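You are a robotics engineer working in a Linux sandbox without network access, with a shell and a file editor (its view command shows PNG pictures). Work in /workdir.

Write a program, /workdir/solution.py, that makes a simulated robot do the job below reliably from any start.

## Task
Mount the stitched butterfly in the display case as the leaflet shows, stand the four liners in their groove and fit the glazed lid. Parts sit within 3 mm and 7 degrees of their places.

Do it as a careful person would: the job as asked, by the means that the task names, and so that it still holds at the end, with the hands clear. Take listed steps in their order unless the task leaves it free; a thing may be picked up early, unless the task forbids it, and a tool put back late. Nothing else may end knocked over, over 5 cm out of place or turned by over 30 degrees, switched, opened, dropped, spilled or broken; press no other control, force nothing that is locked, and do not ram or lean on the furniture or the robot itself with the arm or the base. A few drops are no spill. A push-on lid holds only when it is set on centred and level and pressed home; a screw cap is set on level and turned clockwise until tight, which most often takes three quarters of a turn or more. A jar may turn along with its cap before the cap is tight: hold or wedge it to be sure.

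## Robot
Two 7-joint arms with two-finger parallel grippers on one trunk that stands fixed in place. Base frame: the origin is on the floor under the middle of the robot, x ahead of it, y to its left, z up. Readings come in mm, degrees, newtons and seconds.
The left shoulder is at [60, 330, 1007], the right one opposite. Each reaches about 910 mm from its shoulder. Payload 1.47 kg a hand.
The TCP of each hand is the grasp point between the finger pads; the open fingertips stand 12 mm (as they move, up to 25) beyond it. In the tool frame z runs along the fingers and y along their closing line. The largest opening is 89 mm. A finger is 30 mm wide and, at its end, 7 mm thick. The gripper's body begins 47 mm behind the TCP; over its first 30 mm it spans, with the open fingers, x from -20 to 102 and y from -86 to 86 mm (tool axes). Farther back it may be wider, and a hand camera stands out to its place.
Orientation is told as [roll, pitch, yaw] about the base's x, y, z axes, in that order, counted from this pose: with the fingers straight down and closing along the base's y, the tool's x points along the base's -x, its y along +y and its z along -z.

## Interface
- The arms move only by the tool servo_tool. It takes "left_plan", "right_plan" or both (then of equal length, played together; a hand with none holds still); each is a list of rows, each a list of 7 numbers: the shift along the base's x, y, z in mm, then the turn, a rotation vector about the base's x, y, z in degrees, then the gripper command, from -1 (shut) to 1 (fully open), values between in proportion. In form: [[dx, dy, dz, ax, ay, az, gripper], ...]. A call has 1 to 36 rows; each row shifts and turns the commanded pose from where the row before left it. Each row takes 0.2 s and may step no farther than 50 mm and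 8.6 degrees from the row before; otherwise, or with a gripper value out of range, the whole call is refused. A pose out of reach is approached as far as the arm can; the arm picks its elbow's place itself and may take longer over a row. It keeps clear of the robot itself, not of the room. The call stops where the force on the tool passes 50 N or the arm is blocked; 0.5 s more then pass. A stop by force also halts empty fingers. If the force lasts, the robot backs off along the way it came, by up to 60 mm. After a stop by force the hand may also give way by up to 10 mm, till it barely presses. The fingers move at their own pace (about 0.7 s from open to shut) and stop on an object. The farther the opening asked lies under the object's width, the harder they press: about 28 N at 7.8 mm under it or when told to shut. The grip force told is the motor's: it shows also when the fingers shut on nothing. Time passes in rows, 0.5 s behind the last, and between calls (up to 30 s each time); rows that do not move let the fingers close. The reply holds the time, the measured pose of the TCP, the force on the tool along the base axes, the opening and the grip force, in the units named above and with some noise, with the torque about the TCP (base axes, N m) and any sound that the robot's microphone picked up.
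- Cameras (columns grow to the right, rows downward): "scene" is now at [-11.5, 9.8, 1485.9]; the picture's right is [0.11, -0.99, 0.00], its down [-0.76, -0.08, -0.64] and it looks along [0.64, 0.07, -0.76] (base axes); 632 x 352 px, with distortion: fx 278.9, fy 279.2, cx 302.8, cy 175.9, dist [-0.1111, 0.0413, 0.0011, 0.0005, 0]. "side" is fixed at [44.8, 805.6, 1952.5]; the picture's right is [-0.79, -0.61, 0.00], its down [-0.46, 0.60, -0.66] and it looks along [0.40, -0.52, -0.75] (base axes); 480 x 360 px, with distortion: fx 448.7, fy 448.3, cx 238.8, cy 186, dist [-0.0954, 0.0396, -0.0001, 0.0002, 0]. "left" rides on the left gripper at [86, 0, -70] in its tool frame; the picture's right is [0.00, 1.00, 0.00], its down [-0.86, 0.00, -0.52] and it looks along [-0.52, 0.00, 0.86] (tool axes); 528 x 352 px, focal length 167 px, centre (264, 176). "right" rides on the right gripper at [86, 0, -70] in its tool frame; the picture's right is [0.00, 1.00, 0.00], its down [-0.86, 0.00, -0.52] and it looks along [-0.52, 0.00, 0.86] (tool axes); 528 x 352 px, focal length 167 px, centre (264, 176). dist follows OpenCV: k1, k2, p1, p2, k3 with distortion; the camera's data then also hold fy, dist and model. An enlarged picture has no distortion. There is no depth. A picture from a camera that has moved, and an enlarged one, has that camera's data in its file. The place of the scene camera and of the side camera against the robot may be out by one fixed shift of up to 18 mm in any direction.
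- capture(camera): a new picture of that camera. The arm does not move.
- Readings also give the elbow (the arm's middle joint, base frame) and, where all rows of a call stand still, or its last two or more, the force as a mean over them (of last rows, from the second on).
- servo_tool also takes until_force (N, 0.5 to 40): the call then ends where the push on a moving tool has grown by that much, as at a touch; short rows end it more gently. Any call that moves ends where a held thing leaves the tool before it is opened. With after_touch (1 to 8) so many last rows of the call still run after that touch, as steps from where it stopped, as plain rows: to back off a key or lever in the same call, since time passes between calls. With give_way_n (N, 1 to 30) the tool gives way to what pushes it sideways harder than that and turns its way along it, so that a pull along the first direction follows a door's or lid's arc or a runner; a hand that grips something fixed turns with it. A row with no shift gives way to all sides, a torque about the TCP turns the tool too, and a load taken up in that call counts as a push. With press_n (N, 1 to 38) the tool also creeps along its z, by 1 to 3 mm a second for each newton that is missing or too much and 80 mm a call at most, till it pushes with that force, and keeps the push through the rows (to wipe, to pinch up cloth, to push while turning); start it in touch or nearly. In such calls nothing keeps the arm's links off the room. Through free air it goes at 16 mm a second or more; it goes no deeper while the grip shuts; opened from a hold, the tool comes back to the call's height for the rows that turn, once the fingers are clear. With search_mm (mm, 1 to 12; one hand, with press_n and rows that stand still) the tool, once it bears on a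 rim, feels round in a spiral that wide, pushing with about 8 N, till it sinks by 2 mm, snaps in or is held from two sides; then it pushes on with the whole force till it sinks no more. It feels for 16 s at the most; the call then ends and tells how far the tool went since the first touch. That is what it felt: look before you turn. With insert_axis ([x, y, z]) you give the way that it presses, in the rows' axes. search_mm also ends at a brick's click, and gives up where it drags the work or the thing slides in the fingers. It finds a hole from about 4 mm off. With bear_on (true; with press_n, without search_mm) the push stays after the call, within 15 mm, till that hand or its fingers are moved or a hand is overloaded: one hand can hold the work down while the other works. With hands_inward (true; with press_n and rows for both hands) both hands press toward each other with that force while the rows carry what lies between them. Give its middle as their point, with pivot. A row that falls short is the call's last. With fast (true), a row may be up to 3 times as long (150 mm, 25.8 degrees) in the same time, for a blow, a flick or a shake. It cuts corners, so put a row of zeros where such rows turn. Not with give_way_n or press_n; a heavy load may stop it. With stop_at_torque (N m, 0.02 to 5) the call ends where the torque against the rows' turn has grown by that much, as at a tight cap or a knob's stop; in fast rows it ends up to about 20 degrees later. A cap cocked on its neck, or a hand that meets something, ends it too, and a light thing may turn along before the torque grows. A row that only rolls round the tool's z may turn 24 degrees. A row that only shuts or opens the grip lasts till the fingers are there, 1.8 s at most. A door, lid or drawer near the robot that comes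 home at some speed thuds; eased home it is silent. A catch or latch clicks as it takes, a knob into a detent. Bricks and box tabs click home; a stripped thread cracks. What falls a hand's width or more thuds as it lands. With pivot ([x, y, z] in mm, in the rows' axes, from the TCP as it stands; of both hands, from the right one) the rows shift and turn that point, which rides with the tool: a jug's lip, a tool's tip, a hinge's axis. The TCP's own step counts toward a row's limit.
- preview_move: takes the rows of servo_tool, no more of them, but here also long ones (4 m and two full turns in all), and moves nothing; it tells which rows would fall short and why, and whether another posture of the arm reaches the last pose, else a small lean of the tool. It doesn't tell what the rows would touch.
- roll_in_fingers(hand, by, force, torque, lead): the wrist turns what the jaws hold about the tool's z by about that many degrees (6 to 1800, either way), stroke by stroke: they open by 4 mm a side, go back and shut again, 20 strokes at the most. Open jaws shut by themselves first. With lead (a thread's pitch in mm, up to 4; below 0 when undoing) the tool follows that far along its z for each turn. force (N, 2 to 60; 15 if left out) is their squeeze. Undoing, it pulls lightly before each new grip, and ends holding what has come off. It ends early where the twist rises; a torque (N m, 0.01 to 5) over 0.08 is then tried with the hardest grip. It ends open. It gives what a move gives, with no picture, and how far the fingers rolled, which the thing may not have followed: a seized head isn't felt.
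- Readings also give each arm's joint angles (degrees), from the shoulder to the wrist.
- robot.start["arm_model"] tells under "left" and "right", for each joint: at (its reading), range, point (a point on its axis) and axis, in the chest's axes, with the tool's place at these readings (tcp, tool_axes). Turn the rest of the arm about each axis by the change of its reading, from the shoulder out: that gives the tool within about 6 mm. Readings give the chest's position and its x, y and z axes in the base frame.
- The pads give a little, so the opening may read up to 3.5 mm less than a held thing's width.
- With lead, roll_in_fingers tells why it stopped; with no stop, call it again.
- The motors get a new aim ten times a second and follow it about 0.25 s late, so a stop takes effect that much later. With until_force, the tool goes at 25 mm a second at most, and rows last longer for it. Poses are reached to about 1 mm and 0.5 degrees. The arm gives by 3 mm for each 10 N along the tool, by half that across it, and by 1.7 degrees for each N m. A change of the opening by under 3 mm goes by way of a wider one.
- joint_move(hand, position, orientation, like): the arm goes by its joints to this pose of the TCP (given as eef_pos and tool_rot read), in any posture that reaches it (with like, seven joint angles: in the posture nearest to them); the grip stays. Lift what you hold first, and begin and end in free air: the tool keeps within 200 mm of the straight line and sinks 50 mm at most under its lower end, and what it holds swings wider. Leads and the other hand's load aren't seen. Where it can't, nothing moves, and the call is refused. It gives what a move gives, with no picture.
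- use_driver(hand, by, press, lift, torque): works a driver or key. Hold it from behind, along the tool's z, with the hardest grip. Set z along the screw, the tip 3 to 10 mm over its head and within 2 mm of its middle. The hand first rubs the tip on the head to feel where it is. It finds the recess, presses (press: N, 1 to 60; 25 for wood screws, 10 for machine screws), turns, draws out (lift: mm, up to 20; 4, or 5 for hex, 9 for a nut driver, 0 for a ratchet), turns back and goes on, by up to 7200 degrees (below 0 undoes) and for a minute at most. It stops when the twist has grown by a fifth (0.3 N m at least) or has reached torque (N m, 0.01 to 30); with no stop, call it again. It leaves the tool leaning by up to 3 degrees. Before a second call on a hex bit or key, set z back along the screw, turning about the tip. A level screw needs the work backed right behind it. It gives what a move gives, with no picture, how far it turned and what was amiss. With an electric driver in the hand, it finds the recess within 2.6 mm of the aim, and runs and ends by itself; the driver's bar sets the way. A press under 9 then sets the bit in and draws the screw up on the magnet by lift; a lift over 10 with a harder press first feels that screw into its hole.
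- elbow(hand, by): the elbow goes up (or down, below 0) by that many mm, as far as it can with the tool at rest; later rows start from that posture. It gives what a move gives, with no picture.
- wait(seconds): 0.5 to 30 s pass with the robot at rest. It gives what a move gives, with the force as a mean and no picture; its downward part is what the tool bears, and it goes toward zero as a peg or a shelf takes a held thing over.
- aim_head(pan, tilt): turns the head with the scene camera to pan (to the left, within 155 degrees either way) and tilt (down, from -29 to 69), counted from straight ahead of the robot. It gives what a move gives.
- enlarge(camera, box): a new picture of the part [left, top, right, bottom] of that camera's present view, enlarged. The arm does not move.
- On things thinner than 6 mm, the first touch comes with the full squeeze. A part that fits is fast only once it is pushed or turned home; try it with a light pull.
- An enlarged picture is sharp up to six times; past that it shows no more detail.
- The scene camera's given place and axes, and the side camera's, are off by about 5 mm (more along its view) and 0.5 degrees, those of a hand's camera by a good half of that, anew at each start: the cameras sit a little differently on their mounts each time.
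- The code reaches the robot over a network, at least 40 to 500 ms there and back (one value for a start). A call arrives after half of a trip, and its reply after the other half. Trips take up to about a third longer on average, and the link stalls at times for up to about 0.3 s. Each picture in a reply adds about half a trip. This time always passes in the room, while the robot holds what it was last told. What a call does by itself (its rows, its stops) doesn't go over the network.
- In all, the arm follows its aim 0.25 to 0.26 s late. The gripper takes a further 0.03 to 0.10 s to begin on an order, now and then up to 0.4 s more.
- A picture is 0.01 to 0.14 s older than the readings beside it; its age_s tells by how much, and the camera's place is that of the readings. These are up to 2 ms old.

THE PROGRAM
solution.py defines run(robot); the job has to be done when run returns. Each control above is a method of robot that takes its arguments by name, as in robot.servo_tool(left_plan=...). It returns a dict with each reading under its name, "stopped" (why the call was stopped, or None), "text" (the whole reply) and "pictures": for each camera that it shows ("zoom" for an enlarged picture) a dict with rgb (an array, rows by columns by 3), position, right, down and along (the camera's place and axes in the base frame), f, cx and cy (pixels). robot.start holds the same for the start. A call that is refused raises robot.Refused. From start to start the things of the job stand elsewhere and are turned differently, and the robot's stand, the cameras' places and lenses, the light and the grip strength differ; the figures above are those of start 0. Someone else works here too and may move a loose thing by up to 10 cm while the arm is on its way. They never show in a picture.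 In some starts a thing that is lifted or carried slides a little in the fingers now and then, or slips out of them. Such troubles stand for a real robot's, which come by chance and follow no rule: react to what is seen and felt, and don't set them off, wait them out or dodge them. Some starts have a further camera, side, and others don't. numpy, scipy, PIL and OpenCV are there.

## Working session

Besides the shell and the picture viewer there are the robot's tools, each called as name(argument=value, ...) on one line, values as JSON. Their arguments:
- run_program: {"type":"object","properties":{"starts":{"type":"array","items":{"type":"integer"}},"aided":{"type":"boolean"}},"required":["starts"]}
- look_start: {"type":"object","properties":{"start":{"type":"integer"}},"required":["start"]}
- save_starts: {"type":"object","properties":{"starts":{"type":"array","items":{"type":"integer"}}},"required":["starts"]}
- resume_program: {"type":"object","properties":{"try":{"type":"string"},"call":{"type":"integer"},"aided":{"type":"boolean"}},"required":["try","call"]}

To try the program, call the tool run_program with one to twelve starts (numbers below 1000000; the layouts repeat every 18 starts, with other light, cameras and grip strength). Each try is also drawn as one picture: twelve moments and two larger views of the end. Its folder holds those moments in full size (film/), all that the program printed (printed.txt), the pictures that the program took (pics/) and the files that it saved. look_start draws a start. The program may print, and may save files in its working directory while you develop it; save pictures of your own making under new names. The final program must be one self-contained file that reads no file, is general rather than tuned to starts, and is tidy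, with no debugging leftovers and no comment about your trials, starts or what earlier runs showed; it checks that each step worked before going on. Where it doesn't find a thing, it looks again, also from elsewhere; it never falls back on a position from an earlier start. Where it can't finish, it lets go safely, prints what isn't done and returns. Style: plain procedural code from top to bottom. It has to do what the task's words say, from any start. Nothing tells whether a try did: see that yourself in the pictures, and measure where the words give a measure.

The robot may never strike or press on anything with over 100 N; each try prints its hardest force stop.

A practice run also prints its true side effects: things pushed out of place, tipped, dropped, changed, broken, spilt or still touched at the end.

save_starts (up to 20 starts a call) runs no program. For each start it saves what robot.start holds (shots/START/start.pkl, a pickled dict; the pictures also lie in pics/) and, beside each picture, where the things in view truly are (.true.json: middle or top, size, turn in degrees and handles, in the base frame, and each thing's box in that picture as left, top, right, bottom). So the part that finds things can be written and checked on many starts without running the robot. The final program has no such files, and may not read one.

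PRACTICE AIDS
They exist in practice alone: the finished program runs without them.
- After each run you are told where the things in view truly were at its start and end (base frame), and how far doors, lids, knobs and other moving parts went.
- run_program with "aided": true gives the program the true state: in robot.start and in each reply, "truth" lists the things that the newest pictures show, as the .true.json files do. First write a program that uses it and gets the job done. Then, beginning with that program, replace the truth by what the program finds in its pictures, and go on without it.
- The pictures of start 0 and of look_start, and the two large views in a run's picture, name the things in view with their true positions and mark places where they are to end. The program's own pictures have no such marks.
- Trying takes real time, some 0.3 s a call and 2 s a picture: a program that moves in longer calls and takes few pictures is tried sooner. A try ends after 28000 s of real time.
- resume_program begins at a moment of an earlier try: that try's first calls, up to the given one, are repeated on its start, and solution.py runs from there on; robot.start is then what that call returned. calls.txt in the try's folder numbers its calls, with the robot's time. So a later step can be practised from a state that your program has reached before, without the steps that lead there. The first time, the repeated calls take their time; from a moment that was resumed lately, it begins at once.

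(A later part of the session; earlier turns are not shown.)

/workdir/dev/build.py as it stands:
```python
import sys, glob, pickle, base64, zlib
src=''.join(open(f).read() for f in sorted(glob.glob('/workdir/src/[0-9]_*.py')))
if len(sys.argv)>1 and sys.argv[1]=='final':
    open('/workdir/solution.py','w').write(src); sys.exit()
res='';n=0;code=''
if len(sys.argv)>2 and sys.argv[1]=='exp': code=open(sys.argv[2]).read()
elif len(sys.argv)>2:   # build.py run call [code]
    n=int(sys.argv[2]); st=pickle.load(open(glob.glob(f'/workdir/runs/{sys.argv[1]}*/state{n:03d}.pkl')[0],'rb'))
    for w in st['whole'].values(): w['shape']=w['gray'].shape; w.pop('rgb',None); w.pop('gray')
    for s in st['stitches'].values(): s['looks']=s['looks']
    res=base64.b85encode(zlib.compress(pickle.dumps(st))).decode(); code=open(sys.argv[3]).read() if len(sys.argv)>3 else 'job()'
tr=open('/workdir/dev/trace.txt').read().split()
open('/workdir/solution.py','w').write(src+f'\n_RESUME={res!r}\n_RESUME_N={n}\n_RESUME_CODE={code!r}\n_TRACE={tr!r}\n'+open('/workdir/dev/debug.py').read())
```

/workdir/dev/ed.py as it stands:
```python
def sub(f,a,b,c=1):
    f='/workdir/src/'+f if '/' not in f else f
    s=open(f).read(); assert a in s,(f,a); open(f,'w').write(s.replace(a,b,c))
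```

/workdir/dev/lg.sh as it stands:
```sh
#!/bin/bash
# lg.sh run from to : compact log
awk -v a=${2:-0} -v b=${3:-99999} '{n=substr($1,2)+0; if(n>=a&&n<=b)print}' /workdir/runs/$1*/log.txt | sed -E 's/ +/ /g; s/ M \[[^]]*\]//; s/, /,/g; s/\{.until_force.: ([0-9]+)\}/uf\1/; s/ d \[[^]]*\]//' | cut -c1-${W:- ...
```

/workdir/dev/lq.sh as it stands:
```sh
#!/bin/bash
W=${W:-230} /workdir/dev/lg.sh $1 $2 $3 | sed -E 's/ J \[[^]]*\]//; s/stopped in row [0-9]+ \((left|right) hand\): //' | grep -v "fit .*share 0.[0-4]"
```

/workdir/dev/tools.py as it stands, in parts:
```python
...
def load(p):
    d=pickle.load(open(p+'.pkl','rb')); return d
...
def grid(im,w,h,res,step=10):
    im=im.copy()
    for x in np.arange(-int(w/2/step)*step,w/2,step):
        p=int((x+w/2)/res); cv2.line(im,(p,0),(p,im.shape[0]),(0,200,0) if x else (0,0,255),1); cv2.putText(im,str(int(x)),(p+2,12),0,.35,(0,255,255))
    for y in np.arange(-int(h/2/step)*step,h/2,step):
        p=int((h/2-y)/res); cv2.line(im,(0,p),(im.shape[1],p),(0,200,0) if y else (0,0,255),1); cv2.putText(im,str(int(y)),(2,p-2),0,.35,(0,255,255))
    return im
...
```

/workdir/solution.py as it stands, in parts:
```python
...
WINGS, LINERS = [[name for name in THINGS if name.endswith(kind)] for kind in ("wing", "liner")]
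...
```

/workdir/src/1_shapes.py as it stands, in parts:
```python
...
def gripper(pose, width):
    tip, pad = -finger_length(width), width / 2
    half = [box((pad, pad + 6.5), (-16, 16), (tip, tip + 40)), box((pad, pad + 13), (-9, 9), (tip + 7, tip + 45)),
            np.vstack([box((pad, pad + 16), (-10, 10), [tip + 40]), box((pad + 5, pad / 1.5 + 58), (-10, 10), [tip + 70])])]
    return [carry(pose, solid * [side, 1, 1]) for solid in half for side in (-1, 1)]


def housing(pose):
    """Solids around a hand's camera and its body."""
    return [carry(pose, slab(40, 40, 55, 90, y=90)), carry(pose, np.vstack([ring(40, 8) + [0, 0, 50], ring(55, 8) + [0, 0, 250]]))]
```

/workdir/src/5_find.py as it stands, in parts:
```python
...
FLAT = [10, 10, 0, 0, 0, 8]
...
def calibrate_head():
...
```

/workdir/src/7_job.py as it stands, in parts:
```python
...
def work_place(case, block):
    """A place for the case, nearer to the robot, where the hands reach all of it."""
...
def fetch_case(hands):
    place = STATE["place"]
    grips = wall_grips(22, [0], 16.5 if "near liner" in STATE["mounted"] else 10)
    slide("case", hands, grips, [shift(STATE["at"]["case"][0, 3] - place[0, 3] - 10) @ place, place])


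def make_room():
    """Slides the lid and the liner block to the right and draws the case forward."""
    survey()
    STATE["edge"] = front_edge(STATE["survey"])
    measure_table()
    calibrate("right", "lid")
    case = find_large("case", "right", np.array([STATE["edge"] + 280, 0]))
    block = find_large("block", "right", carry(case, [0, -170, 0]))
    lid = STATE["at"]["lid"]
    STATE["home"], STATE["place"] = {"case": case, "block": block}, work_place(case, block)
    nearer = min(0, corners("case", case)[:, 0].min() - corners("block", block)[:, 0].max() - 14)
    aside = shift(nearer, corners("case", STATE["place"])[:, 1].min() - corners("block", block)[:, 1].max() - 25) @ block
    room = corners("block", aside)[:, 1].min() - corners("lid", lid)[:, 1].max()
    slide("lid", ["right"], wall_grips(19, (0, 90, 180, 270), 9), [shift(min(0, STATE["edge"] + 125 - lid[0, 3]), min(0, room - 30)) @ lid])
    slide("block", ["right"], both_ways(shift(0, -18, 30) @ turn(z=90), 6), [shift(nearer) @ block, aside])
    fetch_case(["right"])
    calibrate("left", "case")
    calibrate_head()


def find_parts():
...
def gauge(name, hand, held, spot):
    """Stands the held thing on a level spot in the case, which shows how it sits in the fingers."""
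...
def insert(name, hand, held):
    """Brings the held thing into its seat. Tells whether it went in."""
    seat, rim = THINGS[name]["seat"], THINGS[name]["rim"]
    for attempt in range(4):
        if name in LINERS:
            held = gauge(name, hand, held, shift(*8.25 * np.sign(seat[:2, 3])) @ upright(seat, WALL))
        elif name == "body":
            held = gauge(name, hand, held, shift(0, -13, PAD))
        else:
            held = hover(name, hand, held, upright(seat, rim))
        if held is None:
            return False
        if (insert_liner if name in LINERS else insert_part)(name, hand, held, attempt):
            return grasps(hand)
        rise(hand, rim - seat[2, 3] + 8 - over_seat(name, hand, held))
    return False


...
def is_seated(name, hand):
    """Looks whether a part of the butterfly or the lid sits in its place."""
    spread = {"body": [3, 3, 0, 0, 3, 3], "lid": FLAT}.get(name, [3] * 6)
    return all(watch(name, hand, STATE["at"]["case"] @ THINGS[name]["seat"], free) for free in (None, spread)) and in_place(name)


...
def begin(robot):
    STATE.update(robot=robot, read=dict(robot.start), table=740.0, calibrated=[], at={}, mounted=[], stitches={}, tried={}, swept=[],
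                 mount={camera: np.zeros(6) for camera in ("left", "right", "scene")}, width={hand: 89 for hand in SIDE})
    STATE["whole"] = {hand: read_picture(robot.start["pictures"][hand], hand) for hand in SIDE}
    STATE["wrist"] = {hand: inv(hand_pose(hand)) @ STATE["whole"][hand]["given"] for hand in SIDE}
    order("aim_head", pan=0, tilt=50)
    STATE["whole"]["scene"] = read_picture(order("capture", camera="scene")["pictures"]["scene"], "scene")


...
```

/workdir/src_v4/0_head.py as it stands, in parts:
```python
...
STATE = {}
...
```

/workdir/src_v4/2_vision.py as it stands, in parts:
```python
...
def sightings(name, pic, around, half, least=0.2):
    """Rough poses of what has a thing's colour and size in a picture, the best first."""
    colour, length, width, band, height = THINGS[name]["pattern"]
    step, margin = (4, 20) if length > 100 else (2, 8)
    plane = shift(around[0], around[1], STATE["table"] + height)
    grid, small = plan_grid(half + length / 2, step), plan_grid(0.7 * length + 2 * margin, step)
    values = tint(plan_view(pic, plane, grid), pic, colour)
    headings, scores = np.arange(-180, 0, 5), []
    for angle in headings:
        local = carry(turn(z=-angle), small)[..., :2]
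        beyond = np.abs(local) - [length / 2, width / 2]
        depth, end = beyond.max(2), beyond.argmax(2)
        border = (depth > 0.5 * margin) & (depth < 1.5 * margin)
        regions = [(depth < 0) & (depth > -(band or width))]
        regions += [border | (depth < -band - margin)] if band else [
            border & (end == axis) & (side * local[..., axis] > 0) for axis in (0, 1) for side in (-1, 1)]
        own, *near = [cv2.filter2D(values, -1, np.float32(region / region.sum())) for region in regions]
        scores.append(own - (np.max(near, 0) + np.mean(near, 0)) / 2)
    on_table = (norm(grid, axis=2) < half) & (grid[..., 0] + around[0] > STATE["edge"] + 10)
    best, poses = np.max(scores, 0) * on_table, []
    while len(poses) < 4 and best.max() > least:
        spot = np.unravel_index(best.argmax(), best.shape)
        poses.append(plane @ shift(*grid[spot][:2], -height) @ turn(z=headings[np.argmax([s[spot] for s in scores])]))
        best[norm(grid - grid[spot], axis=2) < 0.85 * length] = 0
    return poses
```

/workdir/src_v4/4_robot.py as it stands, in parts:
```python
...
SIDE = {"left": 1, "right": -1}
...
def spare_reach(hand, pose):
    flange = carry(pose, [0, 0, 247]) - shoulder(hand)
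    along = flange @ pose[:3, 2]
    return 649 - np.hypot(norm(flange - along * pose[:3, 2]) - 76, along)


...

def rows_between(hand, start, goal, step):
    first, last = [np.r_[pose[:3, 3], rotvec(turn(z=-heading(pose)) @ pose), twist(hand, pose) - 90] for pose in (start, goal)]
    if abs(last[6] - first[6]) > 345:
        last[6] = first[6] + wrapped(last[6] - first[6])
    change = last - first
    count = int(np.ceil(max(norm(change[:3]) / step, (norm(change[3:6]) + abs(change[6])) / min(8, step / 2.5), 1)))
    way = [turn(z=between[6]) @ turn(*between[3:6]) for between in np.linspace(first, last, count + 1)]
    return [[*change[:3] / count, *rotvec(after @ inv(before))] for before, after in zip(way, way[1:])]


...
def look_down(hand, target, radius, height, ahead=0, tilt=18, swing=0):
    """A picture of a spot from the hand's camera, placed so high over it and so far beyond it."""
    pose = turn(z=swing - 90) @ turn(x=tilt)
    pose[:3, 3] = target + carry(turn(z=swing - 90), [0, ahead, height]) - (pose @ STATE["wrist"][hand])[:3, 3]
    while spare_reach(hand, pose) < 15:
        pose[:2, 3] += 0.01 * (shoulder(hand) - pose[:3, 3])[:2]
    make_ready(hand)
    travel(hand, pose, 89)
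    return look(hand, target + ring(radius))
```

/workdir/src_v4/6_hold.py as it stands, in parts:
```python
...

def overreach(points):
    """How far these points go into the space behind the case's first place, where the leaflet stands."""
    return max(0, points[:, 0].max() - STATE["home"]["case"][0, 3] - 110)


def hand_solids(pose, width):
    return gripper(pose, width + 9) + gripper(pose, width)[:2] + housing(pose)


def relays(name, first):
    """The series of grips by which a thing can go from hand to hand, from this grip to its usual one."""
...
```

```bash
cd /workdir/dev; python3 - <<'EOF'
from ed import sub
sub('7_job.py','{"body": [3, 3, 0, 0, 3, 3], "lid": FLAT}','{"body": [3, 3, 0, 0, 0, 3], "lid": FLAT}')
sub('6_hold.py','''def overreach(points):
    """How far these points go into the space behind the case's first place, where the leaflet stands."""
    return max(0, points[:, 0].max() - STATE["home"]["case"][0, 3] - 110)


def hand_solids(pose, width):
    return gripper(pose, width + 9) + gripper(pose, width)[:2] + housing(pose)


''','')
open('../src/1_shapes.py','a').write('''

def hand_solids(pose, width):
    return gripper(pose, width + 9) + gripper(pose, width)[:2] + housing(pose)
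''')
sub('4_robot.py','''def rows_between(''','''def overreach(points):
    """How far these points go into the space behind the case's first place, where the leaflet stands."""
    return max(0, points[:, 0].max() - STATE["limit"])


def rows_between(''')
sub('4_robot.py','''    while spare_reach(hand, pose) < 15:
''','''    while spare_reach(hand, pose) < 15 or overreach(np.vstack(hand_solids(pose, 80))) > 50:
''')
sub('7_job.py','''    STATE["home"], STATE["place"] = {"case": case, "block": block}, work_place(case, block)
''','''    STATE.update(home={"case": case, "block": block}, place=work_place(case, block), limit=case[0, 3] + 110)
''')
sub('7_job.py','table=740.0, calibrated=[], at={}, mounted=[], stitches={}, tried={}, swept=[],\n                 mount=','table=740.0, limit=np.inf, calibrated=[], at={}, mounted=[], stitches={}, tried={},\n                 swept=[], mount=')
sub('7_job.py','''    calibrate_head()
''','''    calibrate_head()
    fetch_case(SIDE)
''')
sub('2_vision.py','''    on_table = (norm(grid, axis=2) < half) & (grid[..., 0] + around[0] > STATE["edge"] + 10)
''','''    ahead = grid[..., 0] + around[0]
    on_table = (norm(grid, axis=2) < half) & (ahead > STATE["edge"] + 10) & (ahead < STATE["limit"] + 20)
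''')
EOF
tail -8 ../src/1_shapes.py; python3 - <<'EOF'
import json,glob
seen=set()
for f in sorted(glob.glob('/workdir/shots/*/pics/*.true.json')+glob.glob('/workdir/shots/*/*.true.json')):
    T=json.load(open(f)); T=T if isinstance(T,list) else T.get('things',T)
    c=[t for t in T if t['name']=='display case']; l=[t for t in T if 'leaflet' in t['name']]
    s=f.split('/')[3]
    if c and l and s not in seen: seen.add(s); print(s,c[0].get('centre'),{k:v for k,v in l[0].items() if k not in('box','name')})
EOF
```

```text
def housing(pose):
    """Solids around a hand's camera and its body."""
    return [carry(pose, slab(40, 40, 55, 90, y=90)), carry(pose, np.vstack([ring(40, 8) + [0, 0, 50], ring(55, 8) + [0, 0, 250]]))]


def hand_solids(pose, width):
    return gripper(pose, width + 9) + gripper(pose, width)[:2] + housing(pose)
15 [572.0, 121.0, 756.0] {'centre': [780.0, 117.0, 873.0], 'size': [420.0, 193.0, 265.0], 'yaw': -90.0, 'tilt': 0, 'foot_top_z': [740.0, 1005.0]}
17 [580.0, 3.0, 756.0] {'centre': [780.0, 15.0, 873.0], 'size': [420.0, 193.0, 265.0], 'yaw': -90.0, 'tilt': 0, 'foot_top_z': [740.0, 1005.0]}
4 [672.0, -53.0, 756.0] {'centre': [880.0, -35.0, 873.0], 'size': [420.0, 193.0, 265.0], 'yaw': -90.0, 'tilt': 0, 'foot_top_z': [740.0, 1005.0]}
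7 [631.0, 4.0, 756.0] {'centre': [830.0, 15.0, 873.0], 'size': [420.0, 193.0, 265.0], 'yaw': -90.0, 'tilt': 0, 'foot_top_z': [740.0, 1005.0]}
```

View /workdir/runs/038_start513/film.png

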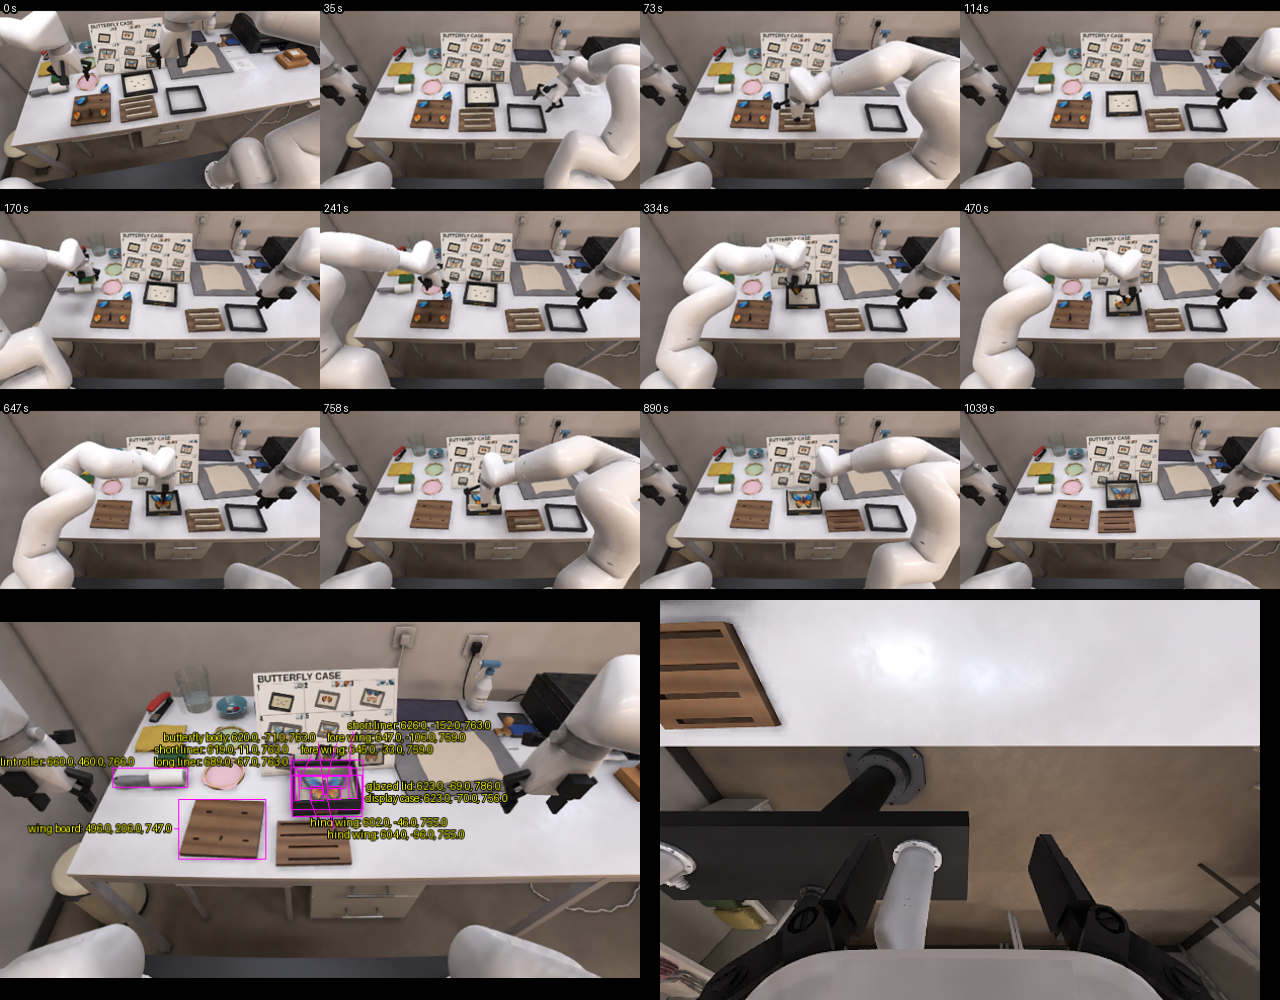

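```bash
cd /workdir/dev; W=175 ./lq.sh 038_start519 100 320 | grep -E "identify_body" ;  W=175 ./lq.sh 038_start519 238 320 | grep -v "fit case" | grep -v " l 1 \[0. 0. 0" | grep -vE "hover|> gauge" | head -90
```

```text
[100] > identify_body (567.8,305.3,740.1|-40.0,0.0) pic
[105] < identify_body [body,(565.6,306.1,741.3|53.0,0.0)] 
[238] < lift_out True 
[238] < pick_up [left,(0.0,-0.5,-48.4|-180.0,0.0)] 
[238] > insert body left (0.0,-0.5,-48.4|-180.0,0.0)
[239] . l 22 [ -65.5 -202.1 25.3] g1 (499.7,103.0,827.7|93.3,0.1) F [0.0,-0.3,-0.1] w 10.2 27.8
[242] . l 2 [ 0.9 1.1 -17.3] g1 (500.7,104.4,810.3|92.8,0.1) F [0.9,-0.6,-0.2] w 10.2 28.4
[243] . elbow [10.7,18.6,16.7,122.2,-8.1,40.1,-144.3] (500.7,104.8,809.9|92.9,0.1) t 343.0
[246] . l 10 [ 0. 0. -20.] g1 uf8 (501.7,104.2,806.4|92.9,0.1) F [0.4,-0.6,0.5] w 10.2 27.8 TOUCH
[247] > regrip body left (502.2,104.1,754.1|-87.1,0.0)
[248] . l 3 [0. 0. 0.] g14 (501.7,104.2,806.3|92.9,0.1) F [0.4,-0.3,-0.5] w 13.9 0.0
[249] . l 2 [ 0. 0. -3.9] g14 uf4 (500.6,104.3,801.5|92.8,0.1) F [-0.4,0.3,-0.5] w 13.9 0.0
[250] . l 3 [0. 0. 0.] g1 (500.5,104.3,801.5|92.8,0.1) F [0.4,0.3,0.2] w 9.1 27.9
[252] . l 1 [0. 0. 3.] g1 (500.6,104.2,805.4|92.9,0.1) F [0.0,0.2,-0.3] w 9.1 28.2
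[252] < gauge (-0.2,-1.7,-47.4|-179.9,0.1) [ -0.16 -1.72 -47.4 0.16 -0. -179.9 ]
[253] . l 4 [11.7 1.2 -1.9] g1 (512.9,105.8,803.9|92.9,0.1) F [-0.3,0.6,1.1] w 9.1 28.1
[254] . l 3 [-0.6 -0.4 -0.4] g1 (512.8,105.8,803.9|92.9,0.1) F [0.3,0.0,2.2] w 9.1 27.9
[255] . l 3 [-0.5 -0.4 -0.4] g1 (512.4,105.7,803.8|92.9,0.3) F [1.1,-0.1,2.8] w 9.1 27.4
[256] . l 3 [-0.1 -0.3 -0.3] g1 (510.8,105.1,802.0|93.3,0.6) F [-0.3,-1.0,0.4] w 9.1 28.0
[257] . l 3 [1.5 0.3 1.5] g1 (513.2,105.3,803.6|92.8,0.1) F [0.4,0.0,-0.1] w 9.1 27.7
[258] . l 3 [-0.9 0.1 -0.1] g1 (513.0,105.3,803.4|92.8,0.1) F [-0.1,-0.6,-0.2] w 9.1 27.6
[259] . l 7 [ 0. 0. -9.4] g1 uf20 (513.0,104.6,802.4|93.0,0.6) F [-5.8,2.1,14.3] w 9.1 27.5
[260] . l 5 [0. 0. 0.] g1 {'press_n': 12,'search_mm': 2} (512.8,104.4,800.8|91.9,0.9) F [1.7,-0.2,6.4] w 9.1 28.3
[261] . l 1 [0. 0. 8.7] g1 (509.9,106.6,804.6|92.4,0.4) F [0.0,-0.5,-0.3] w 9.1 27.9
[262] . l 5 [-10.5 -1.9 22.9] g1 (499.9,104.1,827.9|93.0,0.3) F [-0.5,0.2,-0.2] w 9.1 27.8
[265] . l 2 [ 7.5 -0.1 -18.5] g1 (508.2,103.3,810.0|92.9,0.3) F [0.4,-0.2,0.3] w 9.1 27.9
[268] . l 3 [-1.2 0.6 -0.4] g1 (506.8,103.5,808.9|93.3,0.1) F [0.2,-0.1,-0.5] w 9.1 28.1
[269] . l 10 [ 0. 0. -20.] g1 uf8 (507.3,104.4,800.9|93.2,0.2) F [-1.1,0.3,1.0] w 9.1 27.4 TOUCH
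[270] > regrip body left (509.1,104.7,754.1|-86.7,0.0)
[272] . l 1 [0. 0. 3.] g1 (507.2,105.0,803.1|93.2,0.2) F [0.2,-0.4,0.6] w 9.1 27.9
[272] < gauge (-0.2,-1.7,-46.9|-179.9,0.3) [ -0.16 -1.72 -46.91 0.31 0.31 -179.9 ]
[273] . l 4 [12.9 0.4 -0.1] g1 (520.2,104.5,804.0|93.1,0.3) F [-0.7,0.5,2.2] w 9.1 28.2
[274] . l 3 [-0.1 0.9 -1. ] g1 (519.8,104.5,803.9|93.1,0.2) F [-1.3,-0.6,2.8] w 9.1 28.0
[275] . l 3 [ 0.3 0.9 -0.9] g1 (519.4,106.0,803.4|93.0,0.5) F [-2.1,-0.6,3.4] w 9.1 27.8
[276] . l 3 [ 0.7 -0.6 -0.4] g1 (520.2,105.6,803.5|93.0,0.4) F [-2.3,0.0,5.1] w 9.1 28.5
[277] . l 7 [ 0. 0. -10.] g1 uf20 (522.4,105.4,802.1|93.2,1.3) F [-5.7,2.2,19.8] w 9.1 27.9
[278] . l 5 [0. 0. 0.] g1 {'press_n': 12,'search_mm': 3} (524.4,107.3,800.7|89.7,0.9) F [-1.4,-1.2,8.5] w 9.1 28.4
[279] . l 1 [0. 0. 8.3] g1 (524.1,108.6,804.9|89.2,0.4) F [0.4,0.3,-0.4] w 9.1 28.1
[280] . l 5 [-17. -3.9 22.1] g1 (506.2,105.6,826.9|92.7,0.4) F [-0.3,0.7,0.0] w 9.1 27.7
[283] . l 5 [ 13.3 1.4 -18. ] g1 (519.5,106.2,809.4|93.2,0.3) F [-0.6,-0.8,0.8] w 9.1 27.7
[286] . l 10 [ 0. 0. -20.] g1 uf8 (519.6,107.0,800.8|93.2,0.3) F [-0.3,0.4,1.0] w 9.1 27.7 TOUCH
[287] > regrip body left (521.6,107.0,754.1|-86.6,0.0)
[289] . l 1 [0. 0. 3.] g1 (519.5,108.0,804.0|93.2,0.3) F [-0.2,-0.2,-0.3] w 9.1 27.4
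[289] < gauge (-0.2,-1.7,-46.7|-179.9,0.3) [ -0.16 -1.72 -46.71 -0.16 0.47 -179.9 ]
[290] . l 4 [13.5 -1. -1.2] g1 (534.1,107.3,802.9|92.9,0.2) F [-1.6,0.1,2.8] w 9.1 27.8
[291] . l 3 [-1.1 -0.3 -0.1] g1 (532.8,107.2,801.9|92.9,0.3) F [0.8,2.7,0.2] w 9.1 27.3
[292] . l 3 [ 0.2 -0.2 0.9] g1 (532.5,106.5,802.9|92.9,0.2) F [-0.9,0.6,-0.4] w 9.1 27.7
[293] . l 3 [ 0.5 0.5 -0.1] g1 (532.7,106.6,802.9|92.9,0.2) F [-0.1,0.2,0.3] w 9.1 27.3
[294] . l 3 [ 0.3 0.4 -0.1] g1 (533.7,106.6,802.9|92.9,0.2) F [0.0,0.9,0.4] w 9.1 27.9
[295] . l 3 [-0.7 0.4 -0.1] g1 (533.3,107.0,803.4|92.9,0.8) F [-1.2,-0.3,0.3] w 9.1 27.5
[296] . l 7 [ 0. 0. -10.1] g1 uf20 (535.8,106.0,801.5|93.0,1.4) F [-2.7,2.9,13.3] w 9.1 27.7
[297] . l 5 [0. 0. 0.] g1 {'press_n': 12,'search_mm': 4} (536.2,105.9,800.7|93.7,1.1) F [-2.1,3.6,6.5] w 9.1 28.6
[298] . l 1 [0. 0. 8.1] g1 (536.0,105.9,805.3|92.7,0.4) F [0.7,0.3,0.6] w 9.1 27.6
[299] . l 5 [-16. 0.4 21.5] g1 (520.7,105.6,827.7|92.7,0.5) F [-0.1,-0.1,0.5] w 9.1 27.4
[302] . l 5 [ 11. 0.4 -19.2] g1 (531.1,105.8,809.1|93.2,0.5) F [-0.8,-0.4,0.0] w 9.1 27.9
[305] . l 10 [ 0. 0. -20.] g1 uf8 (531.3,105.6,802.5|93.2,0.4) F [0.1,1.0,-0.4] w 9.1 27.8 TOUCH
[306] > regrip body left (533.5,105.7,754.1|-86.7,0.0)
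[308] . l 1 [0. 0. 3.] g1 (531.2,105.8,806.0|93.2,0.5) F [0.2,-0.6,0.0] w 9.1 28.2
[308] < gauge (-0.2,-1.7,-48.6|-179.9,0.5) [ -0.17 -1.7 -48.62 -0.31 0.79 -179.9 ]
[309] . l 4 [13.5 0.6 -1.3] g1 (544.2,106.8,805.6|93.6,0.5) F [-0.8,0.0,0.2] w 9.1 27.6
[310] . l 3 [ 0.5 -0.4 -0.9] g1 (544.8,106.0,804.1|93.2,0.4) F [0.2,-1.0,-0.7] w 9.1 27.9
[311] . l 3 [-0.1 0.4 0.6] g1 (544.8,106.0,804.1|93.2,0.4) F [-0.5,-0.4,0.1] w 9.1 27.9
[312] . l 3 [-0.1 0.4 0.6] g1 (544.8,107.0,805.2|93.7,0.6) F [0.4,0.2,0.2] w 9.1 28.2
[313] . l 3 [-0.1 -0.6 -0.5] g1 (544.5,106.6,804.3|93.2,0.6) F [0.0,0.4,0.0] w 9.1 28.1
[314] . l 3 [ 0.2 -0.2 0.4] g1 (545.3,106.2,804.6|93.2,0.6) F [-1.2,0.6,-0.3] w 9.1 28.1
[315] . l 7 [ 0. 0. -9.4] g1 uf20 (546.9,105.7,803.4|93.5,1.1) F [-2.7,2.2,11.1] w 9.1 27.1
[316] . l 5 [0. 0. 0.] g1 {'press_n': 12,'search_mm': 5} (544.7,100.7,802.2|93.2,1.5) F [1.6,-0.3,5.6] w 9.1 27.8
[317] . l 1 [0. 0. 8.5] g1 (541.6,102.2,806.0|93.2,0.9) F [0.3,0.1,0.6] w 9.1 28.1
[317] < insert False 
[318] . l 2 [ 0. 0. 20.] g1 (540.7,102.3,826.5|93.2,0.7) F [0.9,0.8,0.0] w 9.1 27.9
[318] > set_down body left (0.0,-0.5,-48.4|-180.0,0.0)
[320] . l 2 [0. 0. 0.] g1 (541.8,101.5,826.4|93.2,0.1) F [-0.5,-0.5,-0.1] w 9.1 27.8
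```

```bash
cd /workdir/dev; python3 - <<'EOF'
import glob,re,collections
C=collections.Counter()
for d in sorted(glob.glob('/workdir/runs/0[23]*')):
    try: L=open(d+'/log.txt').read().split('\n')
    except: continue
    for i,l in enumerate(L):
        if '> insert ' in l: nm=re.search(r'insert (.*) (left|right) \(',l).group(1).split()[-1]; k=0
        if '> hover' in l: k+=1
        if '< insert ' in l: C[nm,k,'True' in l]+=1
for k in sorted(C): print(k,C[k])
EOF
```

```text
('body', 0, False) 8
('body', 1, False) 1
('body', 1, True) 78
('body', 2, True) 1
('body', 3, True) 1
('body', 4, False) 3
('lid', 0, False) 24
('lid', 1, False) 5
('lid', 1, True) 62
('liner', 0, False) 22
('liner', 1, False) 23
('liner', 1, True) 318
('liner', 2, True) 12
('liner', 3, True) 4
('liner', 4, False) 1
('wing', 0, False) 23
('wing', 1, False) 11
('wing', 1, True) 294
('wing', 4, False) 7
```

```bash
cd /workdir/dev; python3 - <<'EOF'
from ed import sub
sub('7_job.py','''    for attempt in range(4):
        if name in LINERS:
            held = gauge(''','''    for attempt in range(4 if name in LINERS else 2):
        if name in LINERS:
            held = gauge(''')
EOF
python3 build.py; python3 -c "import ast;ast.parse(open('/workdir/solution.py').read())"
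```

```text
(no output)
```

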